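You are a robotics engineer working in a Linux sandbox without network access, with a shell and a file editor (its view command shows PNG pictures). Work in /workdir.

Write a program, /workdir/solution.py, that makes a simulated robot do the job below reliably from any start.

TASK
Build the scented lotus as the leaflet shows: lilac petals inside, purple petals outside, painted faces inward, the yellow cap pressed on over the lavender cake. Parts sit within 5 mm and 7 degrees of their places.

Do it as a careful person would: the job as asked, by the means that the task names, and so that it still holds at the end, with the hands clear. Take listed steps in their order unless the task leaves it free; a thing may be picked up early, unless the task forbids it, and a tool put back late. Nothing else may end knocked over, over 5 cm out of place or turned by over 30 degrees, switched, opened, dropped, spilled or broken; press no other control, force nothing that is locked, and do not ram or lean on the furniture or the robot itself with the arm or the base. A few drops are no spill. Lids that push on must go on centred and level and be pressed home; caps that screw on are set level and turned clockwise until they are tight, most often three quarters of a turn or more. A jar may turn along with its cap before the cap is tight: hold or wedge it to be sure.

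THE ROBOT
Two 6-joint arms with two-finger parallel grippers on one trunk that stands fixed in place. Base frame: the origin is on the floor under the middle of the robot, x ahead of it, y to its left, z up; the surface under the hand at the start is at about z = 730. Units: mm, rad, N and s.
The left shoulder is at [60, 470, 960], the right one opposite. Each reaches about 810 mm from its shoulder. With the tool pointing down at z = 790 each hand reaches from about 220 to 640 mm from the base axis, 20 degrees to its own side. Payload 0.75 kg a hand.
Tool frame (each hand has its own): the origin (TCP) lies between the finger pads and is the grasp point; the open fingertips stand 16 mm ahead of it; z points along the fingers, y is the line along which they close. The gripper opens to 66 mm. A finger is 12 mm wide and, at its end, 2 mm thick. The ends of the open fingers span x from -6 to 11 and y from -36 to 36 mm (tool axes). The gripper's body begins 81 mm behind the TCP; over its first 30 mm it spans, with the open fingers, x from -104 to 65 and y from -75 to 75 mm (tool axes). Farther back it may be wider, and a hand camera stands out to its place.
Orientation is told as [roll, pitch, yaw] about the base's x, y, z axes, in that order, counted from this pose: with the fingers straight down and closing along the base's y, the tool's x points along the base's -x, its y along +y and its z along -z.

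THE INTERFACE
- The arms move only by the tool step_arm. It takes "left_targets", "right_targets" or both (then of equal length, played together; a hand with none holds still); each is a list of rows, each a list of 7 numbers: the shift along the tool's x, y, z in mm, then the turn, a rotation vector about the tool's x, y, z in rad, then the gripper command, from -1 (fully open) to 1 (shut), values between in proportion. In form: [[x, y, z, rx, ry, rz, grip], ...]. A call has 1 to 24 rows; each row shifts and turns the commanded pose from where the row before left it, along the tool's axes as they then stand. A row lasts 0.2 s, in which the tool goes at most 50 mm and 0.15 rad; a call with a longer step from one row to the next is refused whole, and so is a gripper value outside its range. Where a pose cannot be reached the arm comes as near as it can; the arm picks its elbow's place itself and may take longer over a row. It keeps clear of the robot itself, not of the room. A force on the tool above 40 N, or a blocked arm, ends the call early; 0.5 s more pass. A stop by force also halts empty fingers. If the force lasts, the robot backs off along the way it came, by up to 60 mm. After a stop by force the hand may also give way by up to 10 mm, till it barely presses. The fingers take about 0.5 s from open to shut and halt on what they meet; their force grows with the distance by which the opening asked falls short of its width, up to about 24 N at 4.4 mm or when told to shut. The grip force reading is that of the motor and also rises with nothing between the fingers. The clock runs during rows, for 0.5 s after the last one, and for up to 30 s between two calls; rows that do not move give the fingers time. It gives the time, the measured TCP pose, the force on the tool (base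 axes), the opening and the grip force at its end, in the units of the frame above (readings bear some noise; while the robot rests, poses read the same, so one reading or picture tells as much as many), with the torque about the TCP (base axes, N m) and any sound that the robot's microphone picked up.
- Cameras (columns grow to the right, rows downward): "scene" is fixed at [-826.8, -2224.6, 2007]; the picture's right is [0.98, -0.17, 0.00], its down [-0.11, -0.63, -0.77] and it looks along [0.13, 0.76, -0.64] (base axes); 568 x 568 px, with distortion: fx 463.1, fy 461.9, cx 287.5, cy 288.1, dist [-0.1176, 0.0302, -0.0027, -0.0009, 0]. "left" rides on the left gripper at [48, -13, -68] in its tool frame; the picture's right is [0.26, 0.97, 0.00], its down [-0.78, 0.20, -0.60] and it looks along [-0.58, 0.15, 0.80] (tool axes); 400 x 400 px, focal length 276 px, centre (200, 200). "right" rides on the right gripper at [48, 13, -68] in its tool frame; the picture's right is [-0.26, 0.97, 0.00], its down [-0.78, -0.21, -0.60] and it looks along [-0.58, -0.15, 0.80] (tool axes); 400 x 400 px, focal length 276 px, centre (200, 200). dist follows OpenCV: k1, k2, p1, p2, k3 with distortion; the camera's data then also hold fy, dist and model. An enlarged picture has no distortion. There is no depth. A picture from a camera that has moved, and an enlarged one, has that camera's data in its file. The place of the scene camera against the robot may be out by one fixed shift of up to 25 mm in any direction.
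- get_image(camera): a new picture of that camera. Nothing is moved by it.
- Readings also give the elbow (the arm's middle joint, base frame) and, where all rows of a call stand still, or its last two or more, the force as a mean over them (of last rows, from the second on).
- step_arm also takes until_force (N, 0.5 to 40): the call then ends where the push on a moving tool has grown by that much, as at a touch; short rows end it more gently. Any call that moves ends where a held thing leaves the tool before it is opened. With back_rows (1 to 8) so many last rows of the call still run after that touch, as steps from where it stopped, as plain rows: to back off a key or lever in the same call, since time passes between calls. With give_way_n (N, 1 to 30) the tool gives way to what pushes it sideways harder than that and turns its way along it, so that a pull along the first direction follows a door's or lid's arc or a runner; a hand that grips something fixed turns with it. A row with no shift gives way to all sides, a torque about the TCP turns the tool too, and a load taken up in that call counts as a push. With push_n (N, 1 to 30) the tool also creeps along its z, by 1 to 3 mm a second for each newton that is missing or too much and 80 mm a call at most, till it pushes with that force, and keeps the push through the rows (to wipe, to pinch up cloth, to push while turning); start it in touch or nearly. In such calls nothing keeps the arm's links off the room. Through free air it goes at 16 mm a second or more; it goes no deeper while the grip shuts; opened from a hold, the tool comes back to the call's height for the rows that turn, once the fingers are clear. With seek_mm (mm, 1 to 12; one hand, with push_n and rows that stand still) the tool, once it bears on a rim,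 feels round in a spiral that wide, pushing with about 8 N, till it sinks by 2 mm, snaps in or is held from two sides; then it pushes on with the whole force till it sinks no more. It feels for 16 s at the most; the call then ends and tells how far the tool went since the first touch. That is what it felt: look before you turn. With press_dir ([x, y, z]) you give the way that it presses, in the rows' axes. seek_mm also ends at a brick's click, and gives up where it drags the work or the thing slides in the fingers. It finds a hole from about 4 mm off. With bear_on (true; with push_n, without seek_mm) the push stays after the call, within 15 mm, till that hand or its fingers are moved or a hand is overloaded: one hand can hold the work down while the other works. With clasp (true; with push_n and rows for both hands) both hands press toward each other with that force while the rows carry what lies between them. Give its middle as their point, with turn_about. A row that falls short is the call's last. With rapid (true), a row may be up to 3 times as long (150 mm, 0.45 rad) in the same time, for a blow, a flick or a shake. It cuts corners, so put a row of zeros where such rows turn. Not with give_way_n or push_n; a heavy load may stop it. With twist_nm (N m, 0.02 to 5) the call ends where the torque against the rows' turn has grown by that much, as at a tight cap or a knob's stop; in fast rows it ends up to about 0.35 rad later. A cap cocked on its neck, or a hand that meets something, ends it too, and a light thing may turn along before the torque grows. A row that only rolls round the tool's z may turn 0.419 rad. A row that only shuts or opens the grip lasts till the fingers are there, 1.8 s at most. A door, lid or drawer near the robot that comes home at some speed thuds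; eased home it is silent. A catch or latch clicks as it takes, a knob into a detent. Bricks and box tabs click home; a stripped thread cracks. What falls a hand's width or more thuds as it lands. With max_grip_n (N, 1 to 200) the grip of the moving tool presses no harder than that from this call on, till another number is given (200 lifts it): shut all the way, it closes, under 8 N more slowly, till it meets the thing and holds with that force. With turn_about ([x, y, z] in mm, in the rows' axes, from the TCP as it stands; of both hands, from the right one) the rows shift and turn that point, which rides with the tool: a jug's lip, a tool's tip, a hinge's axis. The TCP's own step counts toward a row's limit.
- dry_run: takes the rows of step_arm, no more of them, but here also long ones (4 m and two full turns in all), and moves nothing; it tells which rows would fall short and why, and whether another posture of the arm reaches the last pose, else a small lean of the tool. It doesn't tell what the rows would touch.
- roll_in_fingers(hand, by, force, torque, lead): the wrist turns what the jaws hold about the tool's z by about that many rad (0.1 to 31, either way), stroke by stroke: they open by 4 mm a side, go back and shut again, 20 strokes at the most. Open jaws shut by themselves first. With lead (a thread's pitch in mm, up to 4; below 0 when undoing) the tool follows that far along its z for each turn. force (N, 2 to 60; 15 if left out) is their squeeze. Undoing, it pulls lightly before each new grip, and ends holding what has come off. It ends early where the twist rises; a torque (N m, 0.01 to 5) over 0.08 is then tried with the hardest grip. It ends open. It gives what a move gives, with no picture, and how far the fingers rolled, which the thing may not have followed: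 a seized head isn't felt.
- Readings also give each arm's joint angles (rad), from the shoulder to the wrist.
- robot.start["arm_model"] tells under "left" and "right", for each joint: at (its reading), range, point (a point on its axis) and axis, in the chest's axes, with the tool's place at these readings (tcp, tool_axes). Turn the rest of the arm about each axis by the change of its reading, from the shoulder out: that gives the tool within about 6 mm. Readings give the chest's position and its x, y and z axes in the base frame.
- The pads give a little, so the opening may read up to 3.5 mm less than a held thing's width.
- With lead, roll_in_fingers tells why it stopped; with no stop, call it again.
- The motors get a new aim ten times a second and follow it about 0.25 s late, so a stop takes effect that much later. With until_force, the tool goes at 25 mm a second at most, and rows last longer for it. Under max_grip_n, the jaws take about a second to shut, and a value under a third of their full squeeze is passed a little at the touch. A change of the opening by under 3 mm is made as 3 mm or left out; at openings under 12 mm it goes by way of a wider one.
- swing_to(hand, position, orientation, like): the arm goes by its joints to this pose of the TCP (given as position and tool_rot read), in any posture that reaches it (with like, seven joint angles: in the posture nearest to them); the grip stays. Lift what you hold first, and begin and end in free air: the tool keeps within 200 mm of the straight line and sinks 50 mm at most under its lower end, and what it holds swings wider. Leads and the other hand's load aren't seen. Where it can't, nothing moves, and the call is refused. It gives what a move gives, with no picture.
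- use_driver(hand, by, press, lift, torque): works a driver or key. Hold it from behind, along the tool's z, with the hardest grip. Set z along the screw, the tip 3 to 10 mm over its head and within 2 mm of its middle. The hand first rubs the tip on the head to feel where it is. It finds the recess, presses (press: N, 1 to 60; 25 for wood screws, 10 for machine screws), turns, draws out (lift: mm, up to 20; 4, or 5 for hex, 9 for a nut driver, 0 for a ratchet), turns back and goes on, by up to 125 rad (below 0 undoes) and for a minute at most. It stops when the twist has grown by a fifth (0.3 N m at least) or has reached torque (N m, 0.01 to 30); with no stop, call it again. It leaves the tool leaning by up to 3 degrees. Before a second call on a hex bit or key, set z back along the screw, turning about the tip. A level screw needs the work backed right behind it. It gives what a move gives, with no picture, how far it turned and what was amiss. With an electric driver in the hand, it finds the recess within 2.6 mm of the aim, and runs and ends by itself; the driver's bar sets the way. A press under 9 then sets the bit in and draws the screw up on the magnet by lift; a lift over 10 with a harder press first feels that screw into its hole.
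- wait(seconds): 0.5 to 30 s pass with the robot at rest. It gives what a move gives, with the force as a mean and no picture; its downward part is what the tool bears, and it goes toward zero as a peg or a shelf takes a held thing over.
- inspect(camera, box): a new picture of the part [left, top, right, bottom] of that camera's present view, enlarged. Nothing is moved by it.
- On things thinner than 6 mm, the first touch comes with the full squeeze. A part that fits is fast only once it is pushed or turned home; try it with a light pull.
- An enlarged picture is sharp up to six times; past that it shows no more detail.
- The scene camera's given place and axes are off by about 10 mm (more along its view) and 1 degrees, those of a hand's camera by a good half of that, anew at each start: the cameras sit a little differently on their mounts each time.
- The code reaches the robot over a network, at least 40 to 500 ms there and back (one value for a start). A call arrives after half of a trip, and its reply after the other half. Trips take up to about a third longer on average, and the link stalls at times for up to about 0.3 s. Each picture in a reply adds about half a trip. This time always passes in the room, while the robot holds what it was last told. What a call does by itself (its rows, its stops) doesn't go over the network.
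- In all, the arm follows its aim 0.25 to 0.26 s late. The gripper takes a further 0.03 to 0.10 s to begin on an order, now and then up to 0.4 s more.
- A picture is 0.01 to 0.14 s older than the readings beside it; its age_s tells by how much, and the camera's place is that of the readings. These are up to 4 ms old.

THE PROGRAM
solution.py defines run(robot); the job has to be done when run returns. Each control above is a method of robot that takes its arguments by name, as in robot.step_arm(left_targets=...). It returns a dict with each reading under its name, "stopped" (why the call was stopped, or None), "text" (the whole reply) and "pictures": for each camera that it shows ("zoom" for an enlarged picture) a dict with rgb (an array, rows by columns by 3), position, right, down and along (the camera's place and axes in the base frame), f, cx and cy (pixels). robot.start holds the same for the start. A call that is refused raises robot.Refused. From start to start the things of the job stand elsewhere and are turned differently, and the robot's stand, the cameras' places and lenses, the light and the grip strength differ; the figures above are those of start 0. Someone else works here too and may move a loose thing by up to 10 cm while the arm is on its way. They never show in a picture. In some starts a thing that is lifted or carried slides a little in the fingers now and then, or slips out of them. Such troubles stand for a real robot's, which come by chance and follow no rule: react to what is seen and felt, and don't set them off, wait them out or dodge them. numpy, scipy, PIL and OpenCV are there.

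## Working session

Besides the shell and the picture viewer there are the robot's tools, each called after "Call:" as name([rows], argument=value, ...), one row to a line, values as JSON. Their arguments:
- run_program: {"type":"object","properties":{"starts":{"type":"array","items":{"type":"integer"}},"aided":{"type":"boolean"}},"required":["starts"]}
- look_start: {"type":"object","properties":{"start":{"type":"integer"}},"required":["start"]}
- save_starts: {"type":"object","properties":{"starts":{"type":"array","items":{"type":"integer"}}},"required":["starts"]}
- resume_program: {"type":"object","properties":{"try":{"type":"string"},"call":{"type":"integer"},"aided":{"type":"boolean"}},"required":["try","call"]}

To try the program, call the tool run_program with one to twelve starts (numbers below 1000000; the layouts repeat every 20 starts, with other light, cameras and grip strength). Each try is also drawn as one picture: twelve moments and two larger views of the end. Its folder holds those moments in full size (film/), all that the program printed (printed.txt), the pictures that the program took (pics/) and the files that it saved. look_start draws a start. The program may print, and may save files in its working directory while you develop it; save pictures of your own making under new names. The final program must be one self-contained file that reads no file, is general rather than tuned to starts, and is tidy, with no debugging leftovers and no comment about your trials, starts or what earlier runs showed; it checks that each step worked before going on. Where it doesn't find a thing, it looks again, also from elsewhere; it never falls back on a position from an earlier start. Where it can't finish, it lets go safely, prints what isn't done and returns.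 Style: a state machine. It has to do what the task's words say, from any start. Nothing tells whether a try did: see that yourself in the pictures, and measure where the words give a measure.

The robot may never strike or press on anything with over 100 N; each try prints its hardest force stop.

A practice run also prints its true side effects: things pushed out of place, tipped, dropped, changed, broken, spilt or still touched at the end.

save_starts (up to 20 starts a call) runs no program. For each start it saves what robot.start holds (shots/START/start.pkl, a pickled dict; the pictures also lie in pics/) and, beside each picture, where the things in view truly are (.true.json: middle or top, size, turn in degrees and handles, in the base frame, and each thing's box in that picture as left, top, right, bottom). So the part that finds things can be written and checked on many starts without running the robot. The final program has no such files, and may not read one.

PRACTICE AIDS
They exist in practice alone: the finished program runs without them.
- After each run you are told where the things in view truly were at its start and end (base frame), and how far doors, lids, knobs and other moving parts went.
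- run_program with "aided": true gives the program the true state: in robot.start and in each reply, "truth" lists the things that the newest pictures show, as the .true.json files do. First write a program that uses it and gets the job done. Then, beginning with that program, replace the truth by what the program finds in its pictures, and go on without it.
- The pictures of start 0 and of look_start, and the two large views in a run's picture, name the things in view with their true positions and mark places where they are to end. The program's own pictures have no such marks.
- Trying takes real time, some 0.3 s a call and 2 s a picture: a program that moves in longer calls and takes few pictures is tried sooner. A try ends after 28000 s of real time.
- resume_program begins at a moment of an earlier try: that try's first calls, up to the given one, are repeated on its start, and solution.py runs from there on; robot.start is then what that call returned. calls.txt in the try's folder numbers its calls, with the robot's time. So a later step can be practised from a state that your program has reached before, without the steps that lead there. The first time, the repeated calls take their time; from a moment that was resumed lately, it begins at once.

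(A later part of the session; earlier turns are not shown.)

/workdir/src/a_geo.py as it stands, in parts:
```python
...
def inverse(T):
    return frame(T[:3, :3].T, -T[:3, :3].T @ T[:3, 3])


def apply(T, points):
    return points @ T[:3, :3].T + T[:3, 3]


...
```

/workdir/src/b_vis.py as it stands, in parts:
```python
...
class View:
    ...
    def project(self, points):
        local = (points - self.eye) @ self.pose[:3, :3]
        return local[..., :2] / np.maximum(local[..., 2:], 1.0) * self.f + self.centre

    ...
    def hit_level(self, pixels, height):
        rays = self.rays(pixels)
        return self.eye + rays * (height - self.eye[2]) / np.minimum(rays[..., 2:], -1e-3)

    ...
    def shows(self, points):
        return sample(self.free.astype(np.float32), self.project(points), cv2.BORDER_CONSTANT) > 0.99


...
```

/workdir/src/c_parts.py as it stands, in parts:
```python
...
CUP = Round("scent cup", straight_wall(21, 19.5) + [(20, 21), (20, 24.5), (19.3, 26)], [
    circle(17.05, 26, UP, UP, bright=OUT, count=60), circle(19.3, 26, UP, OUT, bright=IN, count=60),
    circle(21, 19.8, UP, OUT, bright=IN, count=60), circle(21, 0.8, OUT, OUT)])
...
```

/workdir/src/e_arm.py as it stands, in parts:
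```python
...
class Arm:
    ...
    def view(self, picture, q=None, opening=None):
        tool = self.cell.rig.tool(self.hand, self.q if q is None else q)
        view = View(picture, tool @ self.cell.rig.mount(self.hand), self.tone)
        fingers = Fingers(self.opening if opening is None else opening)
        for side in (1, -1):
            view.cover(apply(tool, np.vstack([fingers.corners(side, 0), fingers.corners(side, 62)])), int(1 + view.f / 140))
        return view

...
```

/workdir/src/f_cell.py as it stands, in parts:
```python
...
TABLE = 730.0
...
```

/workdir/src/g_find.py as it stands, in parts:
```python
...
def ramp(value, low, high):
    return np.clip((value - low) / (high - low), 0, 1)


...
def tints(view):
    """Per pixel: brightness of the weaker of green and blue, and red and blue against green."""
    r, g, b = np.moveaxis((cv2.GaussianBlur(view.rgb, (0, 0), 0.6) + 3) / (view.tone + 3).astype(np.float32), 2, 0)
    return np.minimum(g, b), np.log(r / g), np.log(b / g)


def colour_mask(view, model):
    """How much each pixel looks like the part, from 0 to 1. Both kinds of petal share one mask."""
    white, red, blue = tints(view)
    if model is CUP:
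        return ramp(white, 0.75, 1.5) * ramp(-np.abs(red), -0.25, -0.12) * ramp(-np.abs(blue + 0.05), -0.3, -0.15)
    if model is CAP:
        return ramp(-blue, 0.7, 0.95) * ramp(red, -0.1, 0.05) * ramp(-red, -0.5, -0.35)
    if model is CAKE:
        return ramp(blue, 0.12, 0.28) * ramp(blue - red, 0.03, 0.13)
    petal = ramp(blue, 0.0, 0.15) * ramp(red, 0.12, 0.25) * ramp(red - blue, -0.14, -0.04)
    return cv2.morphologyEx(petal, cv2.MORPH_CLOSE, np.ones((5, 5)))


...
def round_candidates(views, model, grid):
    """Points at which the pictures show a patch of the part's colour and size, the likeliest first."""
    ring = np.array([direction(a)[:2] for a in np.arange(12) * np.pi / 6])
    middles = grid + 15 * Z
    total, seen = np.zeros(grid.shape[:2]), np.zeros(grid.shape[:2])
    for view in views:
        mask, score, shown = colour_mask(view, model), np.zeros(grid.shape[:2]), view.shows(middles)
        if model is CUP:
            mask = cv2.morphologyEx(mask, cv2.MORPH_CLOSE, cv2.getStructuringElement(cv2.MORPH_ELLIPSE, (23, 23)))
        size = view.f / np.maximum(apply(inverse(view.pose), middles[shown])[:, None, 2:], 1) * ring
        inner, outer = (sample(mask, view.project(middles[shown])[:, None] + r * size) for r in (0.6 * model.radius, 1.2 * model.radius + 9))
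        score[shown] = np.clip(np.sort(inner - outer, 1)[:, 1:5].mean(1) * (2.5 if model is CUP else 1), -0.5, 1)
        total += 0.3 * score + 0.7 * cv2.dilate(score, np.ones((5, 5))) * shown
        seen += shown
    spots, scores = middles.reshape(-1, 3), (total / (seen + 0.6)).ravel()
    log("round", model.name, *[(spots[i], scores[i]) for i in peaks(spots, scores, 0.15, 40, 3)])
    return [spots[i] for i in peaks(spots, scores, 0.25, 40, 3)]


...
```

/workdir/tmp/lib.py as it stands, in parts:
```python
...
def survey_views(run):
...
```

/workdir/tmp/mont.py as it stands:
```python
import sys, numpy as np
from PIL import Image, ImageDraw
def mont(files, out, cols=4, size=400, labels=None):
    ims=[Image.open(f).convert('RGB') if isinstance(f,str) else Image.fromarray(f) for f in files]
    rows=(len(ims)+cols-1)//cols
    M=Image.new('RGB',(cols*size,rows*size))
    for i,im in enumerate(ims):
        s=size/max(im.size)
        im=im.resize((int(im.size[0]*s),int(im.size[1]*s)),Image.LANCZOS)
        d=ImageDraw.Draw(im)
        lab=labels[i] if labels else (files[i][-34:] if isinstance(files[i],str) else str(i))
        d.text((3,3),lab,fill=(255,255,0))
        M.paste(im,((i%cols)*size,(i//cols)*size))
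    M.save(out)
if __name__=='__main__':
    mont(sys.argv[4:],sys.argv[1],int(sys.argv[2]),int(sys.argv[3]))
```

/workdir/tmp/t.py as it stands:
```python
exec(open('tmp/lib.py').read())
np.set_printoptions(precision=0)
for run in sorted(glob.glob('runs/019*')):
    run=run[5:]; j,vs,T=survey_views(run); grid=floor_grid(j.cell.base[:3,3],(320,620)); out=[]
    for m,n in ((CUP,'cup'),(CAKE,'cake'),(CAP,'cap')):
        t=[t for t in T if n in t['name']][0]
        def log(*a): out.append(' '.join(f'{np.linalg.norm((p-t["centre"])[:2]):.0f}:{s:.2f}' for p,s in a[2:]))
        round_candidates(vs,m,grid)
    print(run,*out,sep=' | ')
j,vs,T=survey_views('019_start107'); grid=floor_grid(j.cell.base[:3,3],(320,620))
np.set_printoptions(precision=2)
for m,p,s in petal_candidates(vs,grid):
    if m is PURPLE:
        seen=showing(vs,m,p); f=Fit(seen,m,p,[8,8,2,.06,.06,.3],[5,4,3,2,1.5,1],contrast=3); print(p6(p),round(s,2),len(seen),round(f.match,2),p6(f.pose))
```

```bash
cd /workdir && python3 - <<'E'
s=open('src/g_find.py').read()
s=s.replace("        return ramp(white, 0.75, 1.5) * ramp(-np.abs(red), -0.25, -0.12) * ramp(-np.abs(blue + 0.05), -0.3, -0.15)\n","        return small_patches(view, (white > 1.2) & (np.abs(red) < 0.2) & (np.abs(blue + 0.05) < 0.25), 75)\n")
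s=s.replace('''        if model is CUP:
            mask = cv2.morphologyEx(mask, cv2.MORPH_CLOSE, cv2.getStructuringElement(cv2.MORPH_ELLIPSE, (23, 23)))
''','')
s=s.replace("np.clip(np.sort(inner - outer, 1)[:, 1:5].mean(1) * (2.5 if model is CUP else 1), -0.5, 1)","np.sort(inner - outer, 1)[:, 2:8].mean(1)")
s=s.replace('''def colour_mask(''','''def small_patches(view, pixels, widest):
    """The patches among these pixels that are at most so wide, each with its hollows filled."""
    mask = np.zeros(pixels.shape, np.float32)
    joined = cv2.morphologyEx(pixels.astype(np.uint8), cv2.MORPH_CLOSE, np.ones((3, 3)), iterations=int(1 + view.f / 400))
    for outline in cv2.findContours(joined, cv2.RETR_EXTERNAL, cv2.CHAIN_APPROX_SIMPLE)[0]:
        centre, radius = cv2.minEnclosingCircle(outline)
        distance = apply(inverse(view.pose), view.hit_level(np.array(centre), TABLE + 25))[2]
        if 2 * radius * min(distance, 800) / view.f < widest:
            cv2.fillConvexPoly(mask, cv2.convexHull(outline), 1)
    return mask


def colour_mask(''')
open('src/g_find.py','w').write(s)
E
python3 tmp/t.py | head -10; cat > tmp/t2.py <<'E'
exec(open('tmp/lib.py').read())
rows=[]
for run in ('019_start102','019_start108','019_start112','019_start107'):
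    j,vs,T=survey_views(run); t=[t for t in T if 'cup' in t['name']][0]; r=[]
    for v in [v for v in vs if v.shows(np.array([t['centre']]))[0]][:4]:
        u=v.project(np.array(t['centre'])).astype(int); im=np.hstack([v.rgb,np.clip(tints(v)[0][...,None]*[150,150,150],0,255)*(1-colour_mask(v,CUP)[...,None]*[0,0,1])])
        im=np.pad(im,((40,40),(40,40),(0,0)))
        r.append(cv2.resize(np.hstack([im[u[1]:u[1]+80,u[0]+k:u[0]+k+80] for k in (0,400)]).astype(np.uint8),(400,200)))
    rows.append(np.hstack((r+[r[0]*0]*4)[:4]))
cv2.imwrite('tmp/m.png',np.vstack(rows)[...,::-1])
E
python3 tmp/t2.py
```

```text
019_start102 | 16:0.69 219:0.28 299:0.26 | 9:0.89 | 7:0.73
019_start103 | 6:0.77 412:0.38 77:0.22 | 2:0.89 | 7:0.90
019_start104 | 4:0.31 | 8:0.93 | 9:0.89
019_start107 | 15:0.62 | 4:0.91 | 8:0.72
019_start108 | 8:0.33 506:0.28 | 11:0.77 | 6:0.74
019_start109 | 3:0.53 439:0.18 | 7:0.83 | 8:0.88
019_start110 | 8:0.53 579:0.28 71:0.22 | 8:0.83 | 3:0.90
019_start111 | 3:0.64 105:0.28 405:0.18 | 2:0.88 | 9:0.89
019_start112 | 819:0.28 | 5:0.92 | 8:0.87
019_start113 | 15:0.43 | 4:0.83 | 4:0.78
```

View /workdir/tmp/m.png

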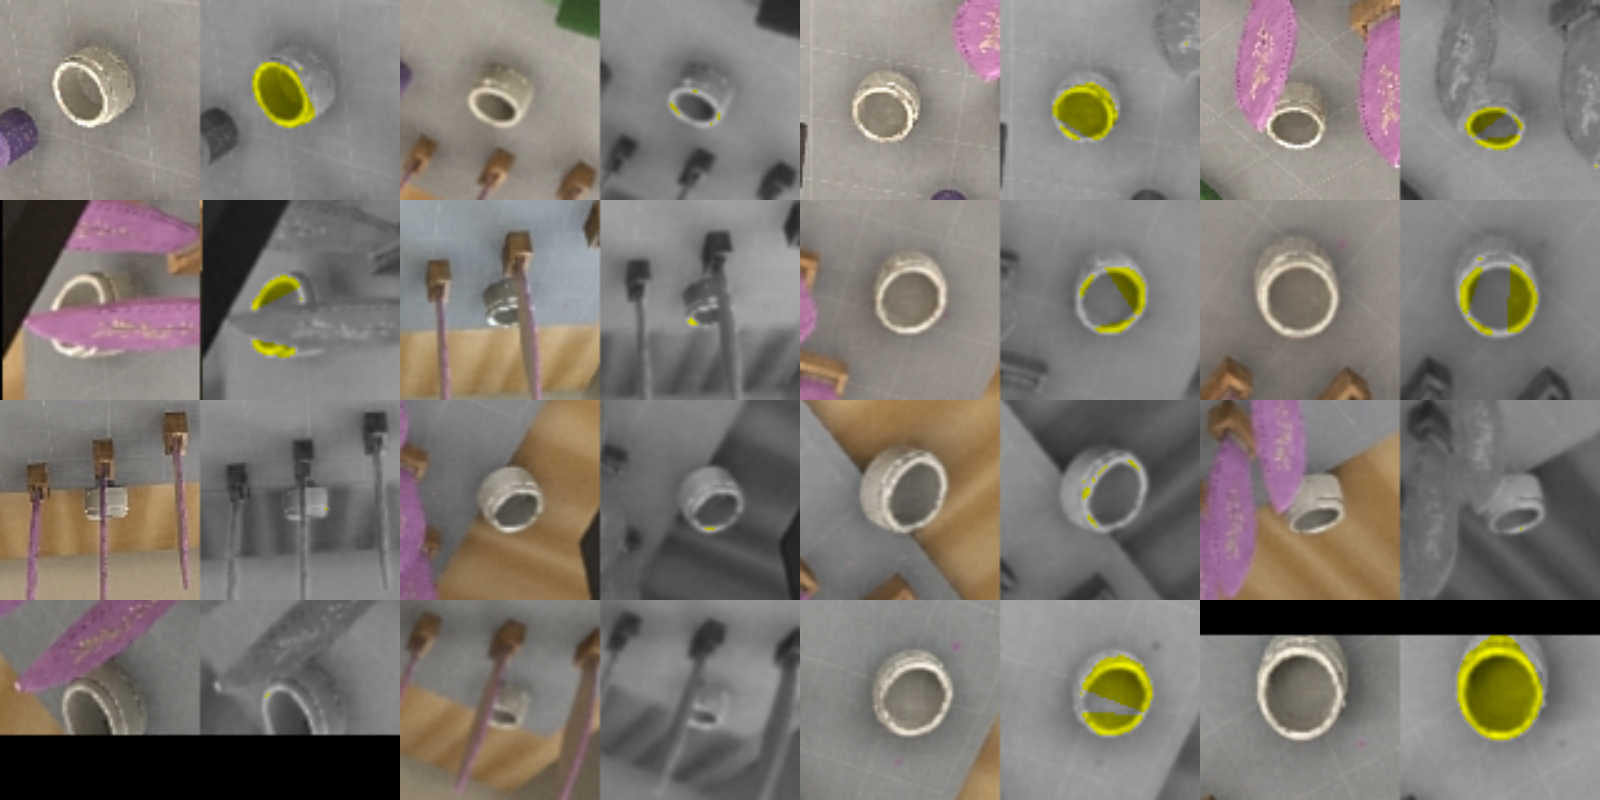

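```bash
cd /workdir && ls -la . src tmp && cat build.sh && wc -l src/*
```

```text
.:
total 128
drwxr-xr-x  9 agent agent  4096 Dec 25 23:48 .
drwxr-xr-x 22 root  root   4096 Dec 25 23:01 ..
-rwxr-xr-x  1 agent agent   232 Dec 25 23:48 build.sh
drwxr-xr-x  2 agent agent  4096 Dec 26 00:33 dev
drwxr-xr-x  2 agent agent  4096 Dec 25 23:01 pics
drwxr-xr-x 42 agent agent  4096 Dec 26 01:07 runs
drwxr-xr-x 22 agent agent  4096 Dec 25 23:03 shots
-rw-r--r--  1 agent agent 88053 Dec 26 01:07 solution.py
drwxr-xr-x  2 agent agent  4096 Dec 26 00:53 src
drwxr-xr-x  3 agent agent  4096 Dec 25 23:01 start0
drwxr-xr-x  2 agent agent  4096 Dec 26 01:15 tmp

src:
total 116
drwxr-xr-x 2 agent agent  4096 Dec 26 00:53 .
drwxr-xr-x 9 agent agent  4096 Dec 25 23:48 ..
-rw-r--r-- 1 agent agent  4532 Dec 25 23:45 a_geo.py
-rw-r--r-- 1 agent agent  8568 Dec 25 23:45 b_vis.py
-rw-r--r-- 1 agent agent 10914 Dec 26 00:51 c_parts.py
-rw-r--r-- 1 agent agent  3971 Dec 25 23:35 d_rig.py
-rw-r--r-- 1 agent agent 14226 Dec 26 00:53 e_arm.py
-rw-r--r-- 1 agent agent  6573 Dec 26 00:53 f_cell.py
-rw-r--r-- 1 agent agent  5550 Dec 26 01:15 g_find.py
-rw-r--r-- 1 agent agent  7776 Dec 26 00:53 h_plan.py
-rw-r--r-- 1 agent agent  5116 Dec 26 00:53 i_sense.py
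-rw-r--r-- 1 agent agent 17345 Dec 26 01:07 j_job.py
-rw-r--r-- 1 agent agent  3360 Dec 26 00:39 x_dbg.py

tmp:
total 46392
drwxr-xr-x 2 agent agent     4096 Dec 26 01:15 .
drwxr-xr-x 9 agent agent     4096 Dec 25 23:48 ..
-rw-r--r-- 1 agent agent 26408906 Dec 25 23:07 V.pkl
-rw-r--r-- 1 agent agent     2681 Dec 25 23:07 ba.py
-rw-r--r-- 1 agent agent      910 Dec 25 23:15 cal.py
-rw-r--r-- 1 agent agent     1348 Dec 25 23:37 d1.py
-rw-r--r-- 1 agent agent     1254 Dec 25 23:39 d2.py
-rw-r--r-- 1 agent agent      692 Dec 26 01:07 extra.py
-rw-r--r-- 1 agent agent     2839 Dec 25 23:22 fing.py
-rw-r--r-- 1 agent agent     1128 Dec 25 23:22 fing2.py
-rw-r--r-- 1 agent agent     1348 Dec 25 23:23 fing3.py
-rw-r--r-- 1 agent agent     2498 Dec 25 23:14 fit.pkl
-rw-r--r-- 1 agent agent     1901 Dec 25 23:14 fit.py
-rw-r--r-- 1 agent agent     2532 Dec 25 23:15 fit2.pkl
-rw-r--r-- 1 agent agent     2401 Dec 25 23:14 fit2.py
-rw-r--r-- 1 agent agent     1274 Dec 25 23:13 fr.py
-rw-r--r-- 1 agent agent     4183 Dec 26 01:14 lib.py
-rw-r--r-- 1 agent agent  1217212 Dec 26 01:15 m.png
-rw-r--r-- 1 agent agent  3827610 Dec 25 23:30 m2.png
-rw-r--r-- 1 agent agent      748 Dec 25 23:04 mont.py
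-rw-r--r-- 1 agent agent      555 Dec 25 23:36 o1.py
-rw-r--r-- 1 agent agent  2680773 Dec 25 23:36 o_left.png
-rw-r--r-- 1 agent agent  2924242 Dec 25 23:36 o_right.png
-rw-r--r-- 1 agent agent      247 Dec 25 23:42 paint.py
-rw-r--r-- 1 agent agent     2194 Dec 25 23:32 pet.py
-rw-r--r-- 1 agent agent     2115 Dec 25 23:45 plan1.py
-rw-r--r-- 1 agent agent      559 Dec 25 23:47 plan2.py
-rw-r--r-- 1 agent agent     1322 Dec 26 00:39 plan3.py
-rw-r--r-- 1 agent agent      660 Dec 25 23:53 r1.py
-rw-r--r-- 1 agent agent     2429 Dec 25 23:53 r2.py
-rw-r--r-- 1 agent agent      480 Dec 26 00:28 s1.py
-rw-r--r-- 1 agent agent      502 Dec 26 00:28 s2.py
-rw-r--r-- 1 agent agent      924 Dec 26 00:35 s3.py
-rw-r--r-- 1 agent agent      634 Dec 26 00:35 s4.py
-rw-r--r-- 1 agent agent      892 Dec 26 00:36 s5.py
-rw-r--r-- 1 agent agent      562 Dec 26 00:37 s6.py
-rw-r--r-- 1 agent agent      815 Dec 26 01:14 t.py
-rw-r--r-- 1 agent agent      700 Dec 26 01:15 t2.py
-rw-r--r-- 1 agent agent      407 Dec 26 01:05 tr.py
-rw-r--r-- 1 agent agent   936718 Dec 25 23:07 v0.png
-rw-r--r-- 1 agent agent   985180 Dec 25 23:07 v1.png
-rw-r--r-- 1 agent agent   936798 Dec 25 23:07 v10.png
-rw-r--r-- 1 agent agent   991050 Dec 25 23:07 v2.png
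-rw-r--r-- 1 agent agent   876723 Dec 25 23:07 v3.png
-rw-r--r-- 1 agent agent   893418 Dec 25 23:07 v4.png
-rw-r--r-- 1 agent agent   936594 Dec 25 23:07 v5.png
-rw-r--r-- 1 agent agent   919236 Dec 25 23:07 v6.png
-rw-r--r-- 1 agent agent   965043 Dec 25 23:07 v7.png
-rw-r--r-- 1 agent agent   928494 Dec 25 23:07 v8.png
-rw-r--r-- 1 agent agent   902319 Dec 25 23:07 v9.png
#!/bin/bash
# usage: build.sh [python lines appended]
cd /workdir; cat src/[a-x]_*.py > solution.py; for l in "$@"; do echo "$l" >> solution.py; done; python3 -c "import ast;ast.parse(open('solution.py').read())"; wc -l solution.py
  153 src/a_geo.py
  169 src/b_vis.py
  213 src/c_parts.py
   90 src/d_rig.py
  284 src/e_arm.py
  139 src/f_cell.py
  106 src/g_find.py
  168 src/h_plan.py
   98 src/i_sense.py
  378 src/j_job.py
   65 src/x_dbg.py
 1863 total
```

```bash
cd /workdir && cat src/a_geo.py src/b_vis.py
```

```text
from dataclasses import dataclass
from itertools import product

import cv2
import numpy as np
from scipy.spatial.transform import Rotation

# ---------------------------------------------------------------- geometry

X, Y, Z = np.eye(3)
rad = np.radians


def unit(v):
    return v / (np.linalg.norm(v, axis=-1, keepdims=True) + 1e-12)


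def wrap(angle, period=2 * np.pi):
    return (angle + period / 2) % period - period / 2


def heading(v):
    return np.arctan2(v[1], v[0])


def direction(azimuth, elevation=0.0):
    flat = np.cos(elevation)
    return np.array([flat * np.cos(azimuth), flat * np.sin(azimuth), np.sin(elevation)])


def rotation(vector):
    return cv2.Rodrigues(np.asarray(vector, float))[0]


def rotation_vector(R):
    return Rotation.from_matrix(R).as_rotvec()


def frame(R=np.eye(3), p=(0, 0, 0)):
    T = np.eye(4)
    T[:3, :3], T[:3, 3] = R, p
    return T


def shift(x, y, z):
    return frame(p=(x, y, z))


def turn(axis, angle):
    return frame(rotation(axis * angle))


def inverse(T):
    return frame(T[:3, :3].T, -T[:3, :3].T @ T[:3, 3])


def apply(T, points):
    return points @ T[:3, :3].T + T[:3, 3]


def gap(A, B):
    """Shift and turn (outer axes) that take pose A to pose B."""
    return np.r_[B[:3, 3] - A[:3, 3], rotation_vector(B[:3, :3] @ A[:3, :3].T)]


def nudge(T, step):
    return frame(rotation(step[3:]) @ T[:3, :3], T[:3, 3] + step[:3])


def lifted(T, height):
    return shift(0, 0, height) @ T


def about(pivot, vector):
    """A turn by this rotation vector about a point."""
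    R = rotation(vector)
    return frame(R, pivot - R @ pivot)


def swing(a, b):
    """The shortest rotation vector that takes direction a to direction b."""
    normal = np.cross(a, b)
    return unit(normal) * np.arctan2(np.linalg.norm(normal), a @ b)


def skew(v):
    return np.array([[0, -v[2], v[1]], [v[2], 0, -v[0]], [-v[1], v[0], 0]])


def nearest_rotation(columns):
    u, _, v = np.linalg.svd(np.array(columns, float).T)
    return u @ v


# -------------------------------------------------------------- kinematics

HANDS = ("left", "right")
SIDE = {"left": -1, "right": 1}
SHOULDER = {"left": np.array([60, 470, 960.0]), "right": np.array([60, -470, 960.0])}
UPPER_ARM, UPPER_BEND, FOREARM, HAND_LENGTH = 305.85, 0.196, 300.0, 199.7
JOINT_MIN = np.array([-2.95, -1.7, 0.36, -2.4, 0.22, -2.98])
JOINT_MAX = np.array([2.95, 1.17, 2.9, 2.4, 2.12, 2.98])
STIFFNESS = np.array([140, 260, 260, 100, 200, 50]) * 1000.0
DOWN = turn(Y, np.pi)
MOUNT = {
    "left": frame(nearest_rotation([[.26, .97, 0], [-.78, .2, -.6], [-.58, .15, .8]]), [48, -13, -68]),
    "right": frame(nearest_rotation([[-.26, .97, 0], [-.78, -.21, -.6], [-.58, -.15, .8]]), [48, 13, -68]),
}


def chain(hand, q):
    """Tool pose, joint axes and a point on each axis."""
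    s = SIDE[hand]
    waist = rotation(Z * s * q[0])
    fore = waist @ rotation(Y * (q[1] + q[2]))
    rolled = fore @ rotation(Z * s * q[3])
    pitched = rolled @ rotation(Y * q[4])
    elbow = SHOULDER[hand] + UPPER_ARM * direction(s * q[0], np.pi / 2 - q[1] - UPPER_BEND)
    wrist = elbow + FOREARM * fore[:, 2]
    tool = frame(pitched @ rotation(Z * s * q[5]), wrist + HAND_LENGTH * pitched[:, 2])
    axes = np.array([s * Z, waist[:, 1], waist[:, 1], s * fore[:, 2], rolled[:, 1], s * pitched[:, 2]])
    return tool, axes, np.array([SHOULDER[hand], SHOULDER[hand], elbow, wrist, wrist, wrist])


def forward(hand, q):
    return chain(hand, q)[0]


def jacobian(hand, q, point):
    _, axes, origins = chain(hand, q)
    return np.vstack([np.cross(axes, point - origins).T, axes.T])


def backward(hand, T):
    """Joint angles for a tool pose, elbow up and wrist pitched down; None if it is too far."""
    s = SIDE[hand]
    wrist = T[:3, 3] - HAND_LENGTH * T[:3, 2] - SHOULDER[hand]
    c = (wrist @ wrist - UPPER_ARM ** 2 - FOREARM ** 2) / (2 * UPPER_ARM * FOREARM)
    if abs(c) > 1:
        return None
    bend, azimuth = np.arccos(c), heading(wrist)
    lean = np.arctan2(np.hypot(*wrist[:2]), wrist[2]) - np.arctan2(FOREARM * np.sin(bend), UPPER_ARM + FOREARM * c)
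    M = (rotation(Z * azimuth) @ rotation(Y * (lean + bend))).T @ T[:3, :3]
    return np.array([s * azimuth, lean - UPPER_BEND, bend + UPPER_BEND, s * heading(M[:, 2]),
                     np.arccos(np.clip(M[2, 2], -1, 1)), s * np.arctan2(M[2, 1], -M[2, 0])])


def hand_moment(hand, q):
    """Per joint: the lever of the hand's weight, in hand lengths."""
    tool, axes, _ = chain(hand, q)
    return axes @ np.cross(tool[:3, 2], -Z)


# ------------------------------------------------------------------ vision

class View:
    """A picture with the estimated pose of its camera and a mask of the hand's own fingers."""

    def __init__(self, picture, pose, tone=None):
        self.rgb = picture["rgb"].astype(np.float32)
        self.pose, self.tone = pose, tone
        self.f = picture["f"]
        self.centre = np.array([picture["cx"], picture["cy"]]) - 0.5
        r, g, b = np.moveaxis(self.rgb, 2, 0)
        channels = np.dstack([0.3 * r + 0.5 * g + 0.2 * b, 0.7 * (g - 0.5 * (r + b)), 0.4 * (r - b)])
        self.channels = cv2.GaussianBlur(channels, (0, 0), 0.8)
        self.free = np.ones(r.shape, np.uint8)

    @property
    def eye(self):
        return self.pose[:3, 3]

    def project(self, points):
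        local = (points - self.eye) @ self.pose[:3, :3]
        return local[..., :2] / np.maximum(local[..., 2:], 1.0) * self.f + self.centre

    def rays(self, pixels):
        flat = (pixels - self.centre) / self.f
        return unit(np.concatenate([flat, np.ones_like(flat[..., :1])], -1) @ self.pose[:3, :3].T)

    def hit_level(self, pixels, height):
        rays = self.rays(pixels)
        return self.eye + rays * (height - self.eye[2]) / np.minimum(rays[..., 2:], -1e-3)

    def cover(self, corners, margin=3):
        """Marks the convex body with these corners as hiding what lies behind it."""
        hull = cv2.convexHull(np.clip(self.project(corners), -2e4, 2e4).astype(np.int32))
        cv2.fillConvexPoly(self.free, hull, 0)
        cv2.polylines(self.free, [hull], True, 0, 2 * margin)

    def shows(self, points):
        return sample(self.free.astype(np.float32), self.project(points), cv2.BORDER_CONSTANT) > 0.99


def sample(image, pixels, border=cv2.BORDER_REPLICATE):
    flat = np.clip(pixels, -1e4, 1e4).astype(np.float32).reshape(-1, 2)
    count = len(flat)
    grid = np.resize(flat, (count // 1024 + 1, 1024, 2))
    values = cv2.remap(image, grid, None, cv2.INTER_LINEAR, borderMode=border)
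    return values.reshape(-1, *image.shape[2:])[:count].reshape(pixels.shape[:-1] + image.shape[2:])


# A model's edges are rows of: point, tangent, the direction of the brighter side (or zeros),
# the normals of the two faces that meet there, and the kind of edge.
RIDGE, CREASE, SUNKEN = 0, 1, 2
NONE = np.zeros(3)


def segment(a, b, count, normals=(NONE, NONE), kind=RIDGE, bright=NONE, trim=0.8):
    length = np.linalg.norm(b - a)
    along = (b - a) / length
    points = a + np.outer(trim + (np.arange(count) + 0.5) / count * (length - 2 * trim), along)
    return np.hstack([points, np.tile(np.r_[along, bright, normals[0], normals[1], kind], (count, 1))])


def circle(radius, height, first, second, kind=RIDGE, bright=(0, 0), count=48):
    """An edge round the z axis; its normals are given as (outward, upward)."""
    out = np.array([direction(a) for a in (np.arange(count) + 0.5) * 2 * np.pi / count])
    parts = [r * out + z * Z for r, z in ((radius, height), bright, first, second)]
    return np.hstack([parts[0], np.cross(Z, out), *parts[1:], np.full((count, 1), kind)])


def moved(T, edges):
    vectors = (edges[:, :15].reshape(-1, 5, 3) @ T[:3, :3].T).reshape(-1, 15)
    vectors[:, :3] += T[:3, 3]
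    return np.hstack([vectors, edges[:, 15:]])


def facing(edges, eye):
    sight = unit(eye - edges[:, :3])
    first, second = (edges[:, 9:12] * sight).sum(1), (edges[:, 12:15] * sight).sum(1)
    return edges[np.where(edges[:, 15] == CREASE, np.minimum(first, second), np.maximum(first, second)) > 0.06]


def behind_box(points, eye, pose, low, high, skip=0.3):
    """Which points the box hides from the eye."""
    back = inverse(pose)
    start = apply(back, points)
    way = apply(back, eye) - start
    length = np.linalg.norm(way, axis=1)
    way = way / length[:, None] + 1e-9
    a, b = (low - start) / way, (high - start) / way
    enter, leave = np.minimum(a, b).max(1), np.maximum(a, b).min(1)
    return (enter < leave) & (leave > skip) & (enter < length)


def behind_cylinder(points, eye, radius, low, high):
    """Which points a cylinder round the z axis hides from the eye."""
    way = eye - points
    limits = np.clip((np.array([low, high]) - points[:, 2:]) / (way[:, 2:] + 1e-9), 0, 1)
    nearest = np.clip(-(points * way)[:, :2].sum(1) / ((way[:, :2] ** 2).sum(1) + 1e-9), limits.min(1), limits.max(1))
    return (np.linalg.norm((points + nearest[:, None] * way)[:, :2], axis=1) < radius) & (np.ptp(limits, axis=1) > 0)


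def image_normals(view, edges):
    """Pixels of the edge points, their tangents and normals, and which way along the normal is brighter."""
    pixels = view.project(edges[:, :3])
    tangents = (view.project(edges[:, :3] + 0.3 * edges[:, 3:6]) - pixels) / 0.3
    normals = unit(tangents)[:, ::-1] * [-1, 1]
    side = ((view.project(edges[:, :3] + 0.3 * edges[:, 6:9]) - pixels) * normals).sum(1)
    return pixels, tangents, normals, np.sign(side.round(6))


def search_edges(view, edges, reach):
    """For each edge point the five strongest steps in the picture along its normal: offsets and strengths."""
    pixels, tangents, normals, side = image_normals(view, edges)
    stride = unit(tangents) * np.clip(0.5 * np.linalg.norm(tangents, axis=1, keepdims=True), 0.7, 3)
    across = np.arange(-reach - 2, reach + 3)[None, :, None] * normals[:, None]
    profile = sum(sample(view.channels, (pixels + k * stride)[:, None] + across) for k in (-1.5, -0.5, 0.5, 1.5)) / 4
    slope = (profile[:, 2:] - profile[:, :-2]) / 2
    strength = np.linalg.norm(slope, axis=2) * np.where(side[:, None] * slope[..., 0] < 0, 0.4, 1)
    before, here, after = strength[:, :-2], strength[:, 1:-1], strength[:, 2:]
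    peak = (here > before) & (here >= after)
    offsets = np.arange(-reach, reach + 1) + peak * 0.5 * (before - after) / np.minimum(before - 2 * here + after, -1e-6)
    best = np.argsort(-here * peak, 1)[:, :5]
    return normals, np.take_along_axis(offsets, best, 1), np.take_along_axis(here * peak, best, 1)


class Fit:
    """The pose at which a model's edges lie on those of the pictures, coarse to fine.

    'info' is the inverse covariance that the pictures give, 'match' the share of edge points found."""

    def __init__(self, views, model, guess, spread, scales, hidden=None, contrast=2.0):
        self.pose, self.info, self.match, self.count = guess, np.zeros((6, 6)), 0.0, 0
        prior = np.linalg.inv(spread) if np.ndim(spread) == 2 else np.diag(np.asarray(spread, float) ** -2)
        for scale in scales:
            groups = [self._gather(view, model, scale, hidden) for view in views]
            groups = [g for g in groups if g]
            if not groups:
                self.match = 0.0
                return
            step, pull = np.zeros(6), prior @ gap(self.pose, guess)
            for _ in range(5):
                self.info, push, found = np.zeros((6, 6)), pull.copy(), []
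                for rows, offsets, strengths, sigma in groups:
                    trust = strengths ** 2 / (strengths ** 2 + contrast ** 2)
                    votes = trust * np.exp(-0.5 * ((offsets - (rows @ step)[:, None]) / sigma) ** 2)
                    total = votes.sum(1)
                    weight = total / (total + 0.15) * np.sqrt(trust.max(1))
                    self.info += rows.T @ (rows * weight[:, None]) / (4 * sigma ** 2)
                    push += rows.T @ (weight * (votes * offsets).sum(1) / (total + 1e-12)) / (4 * sigma ** 2)
                    found.append(weight)
                step = np.linalg.solve(self.info + prior, push)
            self.pose = nudge(self.pose, step)
            self.match, self.count = np.concatenate(found).mean(), sum(map(len, found))

    def _gather(self, view, model, scale, hidden):
        edges = moved(self.pose, model.edges(apply(inverse(self.pose), view.eye)))
        usable = view.shows(edges[:, :3]) & (np.linalg.norm(np.cross(edges[:, 3:6], unit(edges[:, :3] - view.eye)), axis=1) > 0.15)
        if hidden:
            usable &= ~hidden(edges[:, :3], view.eye)
        edges = edges[usable]
        if len(edges) < 8:
            return None
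        local = apply(inverse(view.pose), edges[:, :3])
        sigma = max(scale * view.f / np.median(local[:, 2]), 0.7)
        normals, offsets, strengths = search_edges(view, edges, int(2.5 * sigma + 2))
        slide = np.c_[normals, -(normals * local[:, :2]).sum(1) / local[:, 2]] * view.f / local[:, 2:] @ view.pose[:3, :3].T
        return np.c_[slide, np.cross(edges[:, :3] - self.pose[:3, 3], slide)], offsets, strengths, sigma
```

```bash
cd /workdir && cat src/c_parts.py src/d_rig.py
```

```text
# ------------------------------------------------- shapes of hand and parts

OUT, IN, UP = (1, 0), (-1, 0), (0, 1)


def box_side(out, half, z):
    """The two ends of a rectangle's side that faces the given way."""
    return [np.r_[(out + k * np.cross(Z, out))[:2] * half, z] for k in (-1, 1)]


class Fingers:
    """The fingers at a given opening, in the tool frame."""

    def __init__(self, opening):
        self.opening = opening

    def corners(self, side, back):
        """The cross-section of one finger so far behind its tip."""
        return np.array([[x, side * (self.opening / 2 + y), 16 - back]
                         for x in (-1.52 - 0.35 * back, 8.37 + 0.19 * back) for y in (0.093 * back, 1.56 + 0.45 * back)])

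    def edges(self, eye):
        rows = []
        for side in (1, -1):
            tip, root = self.corners(side, 0), self.corners(side, 34)
            rows += [segment(tip[3], root[3], 20, bright=side * Y + Z), segment(tip[0], root[0], 16, bright=-side * Y),
                     segment(tip[0], tip[2], 6, bright=Z), segment(tip[2], tip[3], 2, bright=Z, trim=0.4)]
        return np.vstack(rows)

    def boxes(self, hand):
        """Boxes that enclose fingers, rail, body, bracket, camera and wrist: low and high corners."""
        y = MOUNT[hand][1, 3]
        boxes = [([-32, -75, -102], [25, 75, -76]), ([-40, -38, -175], [35, 38, -95]),
                 ([-111, -24, -140], [-35, 24, -90]), ([30, y - 15, -100], [66, y + 15, -56]),
                 ([-35, -42, -232], [35, 42, -175])]
        for side in (1, -1):
            for near, far in ((0, 4), (4, 9), (9, 15), (15, 22), (22, 32), (32, 45), (45, 60), (60, 92)):
                corners = np.vstack([self.corners(side, near), self.corners(side, min(far, 64))])
                bulge = 10 * X * (far > 50)
                boxes.append((np.r_[corners.min(0)[:2], 16 - far] - bulge / 2, corners.max(0) + bulge))
        return np.array(boxes, float)


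class Base:
    """The lotus base: origin in the middle of its underside, x towards an inner socket."""

    RADIUS, FLOOR, RING_TOP = 92.0, 24.7, 34.6
    HALF_SOCKET = np.array([5.87, 14.89])

    def __init__(self):
        self.sockets = [turn(Z, rad(36 * k)) @ (shift(76.95, 0, 46.42) @ turn(Y, rad(32)) if k % 2 else
                                                shift(41.81, 0, 49.0) @ turn(Y, rad(12))) for k in range(10)]
        bevel, mouth = (0.7, 0.7), (-0.8, 0.6)
        self.all_edges = np.vstack([moved(s, self._socket_edges(s)) for s in self.sockets] + [
            circle(25.28, self.RING_TOP, UP, OUT, bright=IN), circle(23.27, self.RING_TOP, UP, mouth, bright=OUT),
            circle(21.29, self.RING_TOP - 2.14, mouth, mouth, bright=OUT), circle(25.54, self.FLOOR, OUT, UP, CREASE, OUT),
            circle(self.RADIUS, 4.5, OUT, OUT, count=140), circle(self.RADIUS, 19.34, OUT, bevel, count=140),
            circle(88.18, self.FLOOR, UP, bevel, count=140)])
        block = np.array([[x, y, z] for x in (-6, 6) for y in (-15, -5, 5, 15) for z in (0, -10, -20)])
        self.socket_points = [apply(s, block) for s in self.sockets]
        self.disc_points = np.vstack([circle(r, z, UP, UP, count=int(r * 0.6))[:, :3] for r, z in (
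            (92, 8), (90, 22), (78, self.FLOOR), (66, self.FLOOR), (54, self.FLOOR), (24, self.RING_TOP))])

    def _socket_edges(self, socket):
        def down_to_floor(point):
            return point - Z * (apply(socket, point)[2] - self.FLOOR) / socket[2, 2]

        rows = []
        for out in (X, -X, Y, -Y):
            along, count = np.cross(Z, out), 8 if out[0] else 3
            chamfer = 0.47 * Z - 0.88 * out
            wall = box_side(out, self.HALF_SOCKET, -4)
            feet = [down_to_floor(p) for p in wall]
            rows += [segment(*box_side(out, [5.52, 14.44], 0), count, (Z, out), bright=-out, trim=1.8),
                     segment(*box_side(out, [3.79, 12.81], 0), count, (Z, chamfer), bright=out),
                     segment(*box_side(out, [2.31, 11.25], -2.05), count, (chamfer, chamfer), SUNKEN, out),
                     segment(*feet, count, (out, socket[2, :3]), CREASE)]
            if out[0]:
                rows += [segment(wall[0], feet[0], 7, (out, -along)), segment(wall[1], feet[1], 7, (out, along))]
        return np.vstack(rows)

    def hides(self, points, eye, skip=0.3):
        half = self.HALF_SOCKET - 0.3
        return np.any([behind_box(points, eye, s, np.r_[-half, -45], np.r_[half, -0.3], skip) for s in self.sockets], 0)

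    def covers(self, points, eye):
        return self.hides(points, eye, 0.0) | behind_cylinder(points, eye, 25.3, 0, self.RING_TOP)

    def edges(self, eye):
        edges = facing(self.all_edges, eye)
        return edges[~self.hides(edges[:, :3], eye, np.where(edges[:, 15] == SUNKEN, 6.0, 0.3))]


class Petal:
    """A flat petal: origin at the end of its foot, z along it, the painted face towards -x."""

    FOOT, HALF_THICK = 24.0, 2.0

    def __init__(self, name, length, half_widths):
        self.name, self.length = name, length
        self.heights = np.r_[0, 1.2, np.linspace(self.FOOT, length, len(half_widths))]
        self.widths = np.r_[9.8, 11, half_widths]
        side = np.c_[0 * self.widths, self.widths, self.heights]
        ring = np.vstack([side, side[::-1] * [1, -1, 1], side[:1]])
        rows = []
        for a, b in zip(ring, ring[1:]):
            out, size = unit(np.cross(b - a, X)), np.linalg.norm(b - a)
            if size > 3:
                count = int(size / (1.2 if max(a[2], b[2]) <= self.FOOT else 3))
                rows += [segment(a + face, b + face, count, (unit(face), out), trim=0.3) for face in (2 * X, -2 * X)]
        rows += [segment(p - 2 * X, p + 2 * X, 6, (Y * np.sign(p[1]), -Z), trim=0.5) for p in ring[[1, -3]]]
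        self.all_edges = np.vstack(rows)
        self.points = np.array([[0, k * self.half_width(z), z] for z in np.linspace(0, length, 16) for k in (-1, -0.5, 0, 0.5, 1)])

    def half_width(self, z):
        return np.interp(z, self.heights, self.widths, -9, -9)

    def hides(self, points, eye, margin=0.0):
        way = eye - points
        across = np.where(np.abs(way[:, :1]) < 1e-6, 1e-6, way[:, :1])
        limits = np.clip((np.array([-1, 1]) * (self.HALF_THICK + margin) - points[:, :1]) / across, 0, 1)
        probes = points + np.linspace(limits[:, :1], limits[:, 1:], 9) * way
        return (np.abs(probes[..., 1]) < self.half_width(probes[..., 2]) + margin).any(0) & (np.ptp(limits, axis=1) > 0)

    def covers(self, points, eye):
        return self.hides(points, eye, 1.0)

    def edges(self, eye):
        sight = unit(eye - self.all_edges[:, :3])
        edges = self.all_edges[np.maximum((self.all_edges[:, 9:12] * sight).sum(1), (self.all_edges[:, 12:15] * sight).sum(1)) > 0.01]
        return edges[~self.hides(edges[:, :3], eye, -0.25)]


class Holder:
    """A block on the board with a slot for a petal's foot: origin on the board, the slot along y."""

    HALF, TOP = np.array([8.3, 17.9]), 20.0
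    SEAT = shift(0, 0, 4)

    def __init__(self):
        rows = []
        for out in (X, -X, Y, -Y):
            along, count = np.cross(Z, out), 12 if out[0] else 5
            top, feet, mouth = (box_side(out, *level) for level in ((self.HALF, self.TOP), (self.HALF, 0), ([3.7, 13.2], self.TOP)))
            rows += [segment(*top, count, (Z, out)), segment(*feet, count, (out, Z), CREASE), segment(*mouth, count, (Z, Z), bright=out)]
            if out[0]:
                rows += [segment(top[0], feet[0], 6, (out, -along)), segment(top[1], feet[1], 6, (out, along))]
        self.all_edges = np.vstack(rows)
        self.points = np.array([[x, y, z] for x in (-8, 8) for y in (-18, -6, 6, 18) for z in (8, self.TOP)])

    def covers(self, points, eye):
        return behind_box(points, eye, np.eye(4), np.r_[-self.HALF, 0], np.r_[self.HALF, self.TOP])

    def edges(self, eye):
        return facing(self.all_edges, eye)


class Stand:
    """A petal that leans by a given angle in its holder, in the holder's frame."""

    def __init__(self, petal, lean):
        self.petal, self.seat = petal, about(12 * Z, lean * Y) @ Holder.SEAT

    def edges(self, eye):
        back = inverse(self.seat)
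        block, leaf = HOLDER.edges(eye), moved(self.seat, self.petal.edges(apply(back, eye)))
        return np.vstack([block[~self.petal.covers(apply(back, block[:, :3]), apply(back, eye))], leaf[leaf[:, 2] > Holder.TOP]])


class Round:
    """An upright round part: origin in the middle of its underside. The wall is given as (radius, height)."""

    def __init__(self, name, wall, rims):
        self.name, self.rims = name, np.vstack(rims)
        wall = np.array(wall, float)
        self.radius, self.length = wall.max(0)
        normals = unit(np.gradient(wall, axis=0))[:, ::-1] * [1, -1]
        out = circle(1, 0, NONE[:2], NONE[:2], count=48)[:, :3]
        self.skin = np.concatenate([m[:, :1, None] * out + m[:, 1:, None] * Z for m in (wall, normals)], 2)
        self.points = self.skin[np.linspace(0, len(wall) - 1, 3).astype(int), ::4, :3].reshape(-1, 3)

    def covers(self, points, eye):
        return behind_cylinder(points, eye, self.radius + 0.7, -0.7, self.length + 0.7)

    def edges(self, eye):
        front = (self.skin[..., 3:] * (eye - self.skin[..., :3])).sum(2, keepdims=True)
        field = np.concatenate([self.skin, front], 2)
        contour = []
        for a, b in ((field, np.roll(field, 1, 1)), (field[1:], field[:-1])):
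            crossing = a[..., 6] * b[..., 6] < 0
            a, b = a[crossing], b[crossing]
            contour.append(a + (b - a) * a[:, 6:] / (a[:, 6:] - b[:, 6:]))
        contour = np.vstack(contour)
        tangents = unit(np.cross(contour[:, 3:6], eye - contour[:, :3]))
        return np.vstack([facing(self.rims, eye), np.c_[contour[:, :3], tangents, np.zeros((len(contour), 10))]])


def straight_wall(radius, top):
    return [(radius, z) for z in np.arange(1, top, 1.5)] + [(radius, top)]


BASE, HOLDER = Base(), Holder()
CUP = Round("scent cup", straight_wall(21, 19.5) + [(20, 21), (20, 24.5), (19.3, 26)], [
    circle(17.05, 26, UP, UP, bright=OUT, count=60), circle(19.3, 26, UP, OUT, bright=IN, count=60),
    circle(21, 19.8, UP, OUT, bright=IN, count=60), circle(21, 0.8, OUT, OUT)])
CAKE = Round("lavender cake", straight_wall(15, 28) + [(13.6, 30)], [
    circle(13.6, 30, UP, UP), circle(15, 28, OUT, OUT), circle(15, 1.8, OUT, OUT, count=60)])
CAP = Round("yellow cap", straight_wall(23.5, 17) + [(23.5 * np.cos(a) ** 1.1, 18 + 12 * np.sin(a) ** 1.1) for a in np.linspace(0, 1.45, 14)], [
    circle(23.5, 0.5, OUT, OUT, count=80), circle(23.5, 18, OUT, OUT, bright=UP, count=60)])
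LILAC = Petal("lilac petal", 134.0, [11, 13, 15.4, 17.5, 19.6, 20.4, 20.7, 19.9, 18.2, 15.5, 11.3, 6.8, 0.8])
PURPLE = Petal("purple petal", 164.0, [11, 15.6, 20, 23, 24.8, 26.1, 26.1, 24.9, 22.4, 18.8, 14, 8.5, 0.8])


# ------------------------------------------------------------- calibration

class Rig:
    """Estimates how the arms and cameras truly stand, from sightings of the fingers and the base.

    Per hand: six joint offsets, the sag of four joints under weight, and the camera's place on its mount."""

    SPREAD = np.r_[[0.03] * 6, [0.008] * 4, 5, 4, 6, [0.008] * 3]
    JOINT_NOISE = 0.0011

    def __init__(self, level):
        self.state = {hand: np.zeros(16) for hand in HANDS}
        self.level = self.first_level = level
        self.mounts = {}
        self.places = []
        self.sightings = []

    @staticmethod
    def _bends(hand, q):
        moment = hand_moment(hand, q)
        sag = np.diag([0, np.sin(q[1] + UPPER_BEND), np.sin(q[1] + q[2]), moment[3], moment[4], 0])
        return np.hstack([np.eye(6), sag[:, 1:5]])

    def true_joints(self, hand, q):
        return q + self._bends(hand, q) @ self.state[hand][:10]

    def read_joints(self, hand, true):
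        q = 2 * true - self.true_joints(hand, true)
        return q + true - self.true_joints(hand, q)

    def tool(self, hand, q):
        return forward(hand, self.true_joints(hand, q))

    def mount(self, hand):
        return nudge(MOUNT[hand], self.state[hand][10:])

    def base(self, index=-1):
        x, y, yaw = self.places[index]
        return shift(x, y, self.level) @ turn(Z, yaw)

    def add_mount(self, hand, mount, info):
        self.mounts[hand] = mount, info
        self.solve()

    def new_place(self, pose):
        self.places.append(np.r_[pose[:2, 3], heading(pose[:, 0])])

    def add_sighting(self, hand, q, base_in_camera, covariance):
        self.sightings.append((hand, q, len(self.places) - 1, base_in_camera, covariance))
        self.solve()

    def sighting_terms(self, hand, q, place, base_in_camera, covariance):
        """Misfit of one sighting, its change with the hand's 16 numbers, and its covariance."""
        true = self.true_joints(hand, q)
        tool = forward(hand, true)
        camera = tool @ self.mount(hand)
        seen = camera @ base_in_camera
        by_joint = jacobian(hand, true, seen[:3, 3])
        R = tool[:3, :3]
        by_mount = np.block([[R, -skew(seen[:3, 3] - camera[:3, 3]) @ R], [np.zeros((3, 3)), R]])
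        return (gap(self.base(place), seen), np.hstack([by_joint @ self._bends(hand, q), by_mount]),
                covariance + self.JOINT_NOISE ** 2 * by_joint @ by_joint.T)

    def solve(self):
        size = 33 + 3 * len(self.places)
        columns = {"left": np.arange(16), "right": np.arange(16, 32)}
        for _ in range(2):
            prior = np.r_[self.SPREAD, self.SPREAD, 2.0, [1e3] * (size - 33)] ** -2.0
            now = np.r_[self.state["left"], self.state["right"], self.level - self.first_level, np.zeros(size - 33)]
            info, push = np.diag(prior), -prior * now
            for hand, (mount, weight) in self.mounts.items():
                cells = columns[hand][10:]
                info[np.ix_(cells, cells)] += weight
                push[cells] += weight @ gap(self.mount(hand), mount)
            for sighting in self.sightings:
                misfit, rows, covariance = self.sighting_terms(*sighting)
                first = 33 + 3 * sighting[2]
                cells = np.r_[columns[sighting[0]], 32, first:first + 3]
                rows = np.hstack([rows, -np.eye(6)[:, [2, 0, 1, 5]]])
                weight = np.linalg.inv(covariance)
                weight = weight / (1 + misfit @ weight @ misfit / 60 * (sighting is not self.sightings[-1]))
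                info[np.ix_(cells, cells)] += rows.T @ weight @ rows
                push[cells] -= rows.T @ weight @ misfit
            step = np.linalg.solve(info, push)
            for hand in HANDS:
                self.state[hand] = self.state[hand] + step[columns[hand]]
            self.level += step[32]
            self.places = [place + step[33 + 3 * i:36 + 3 * i] for i, place in enumerate(self.places)]
```

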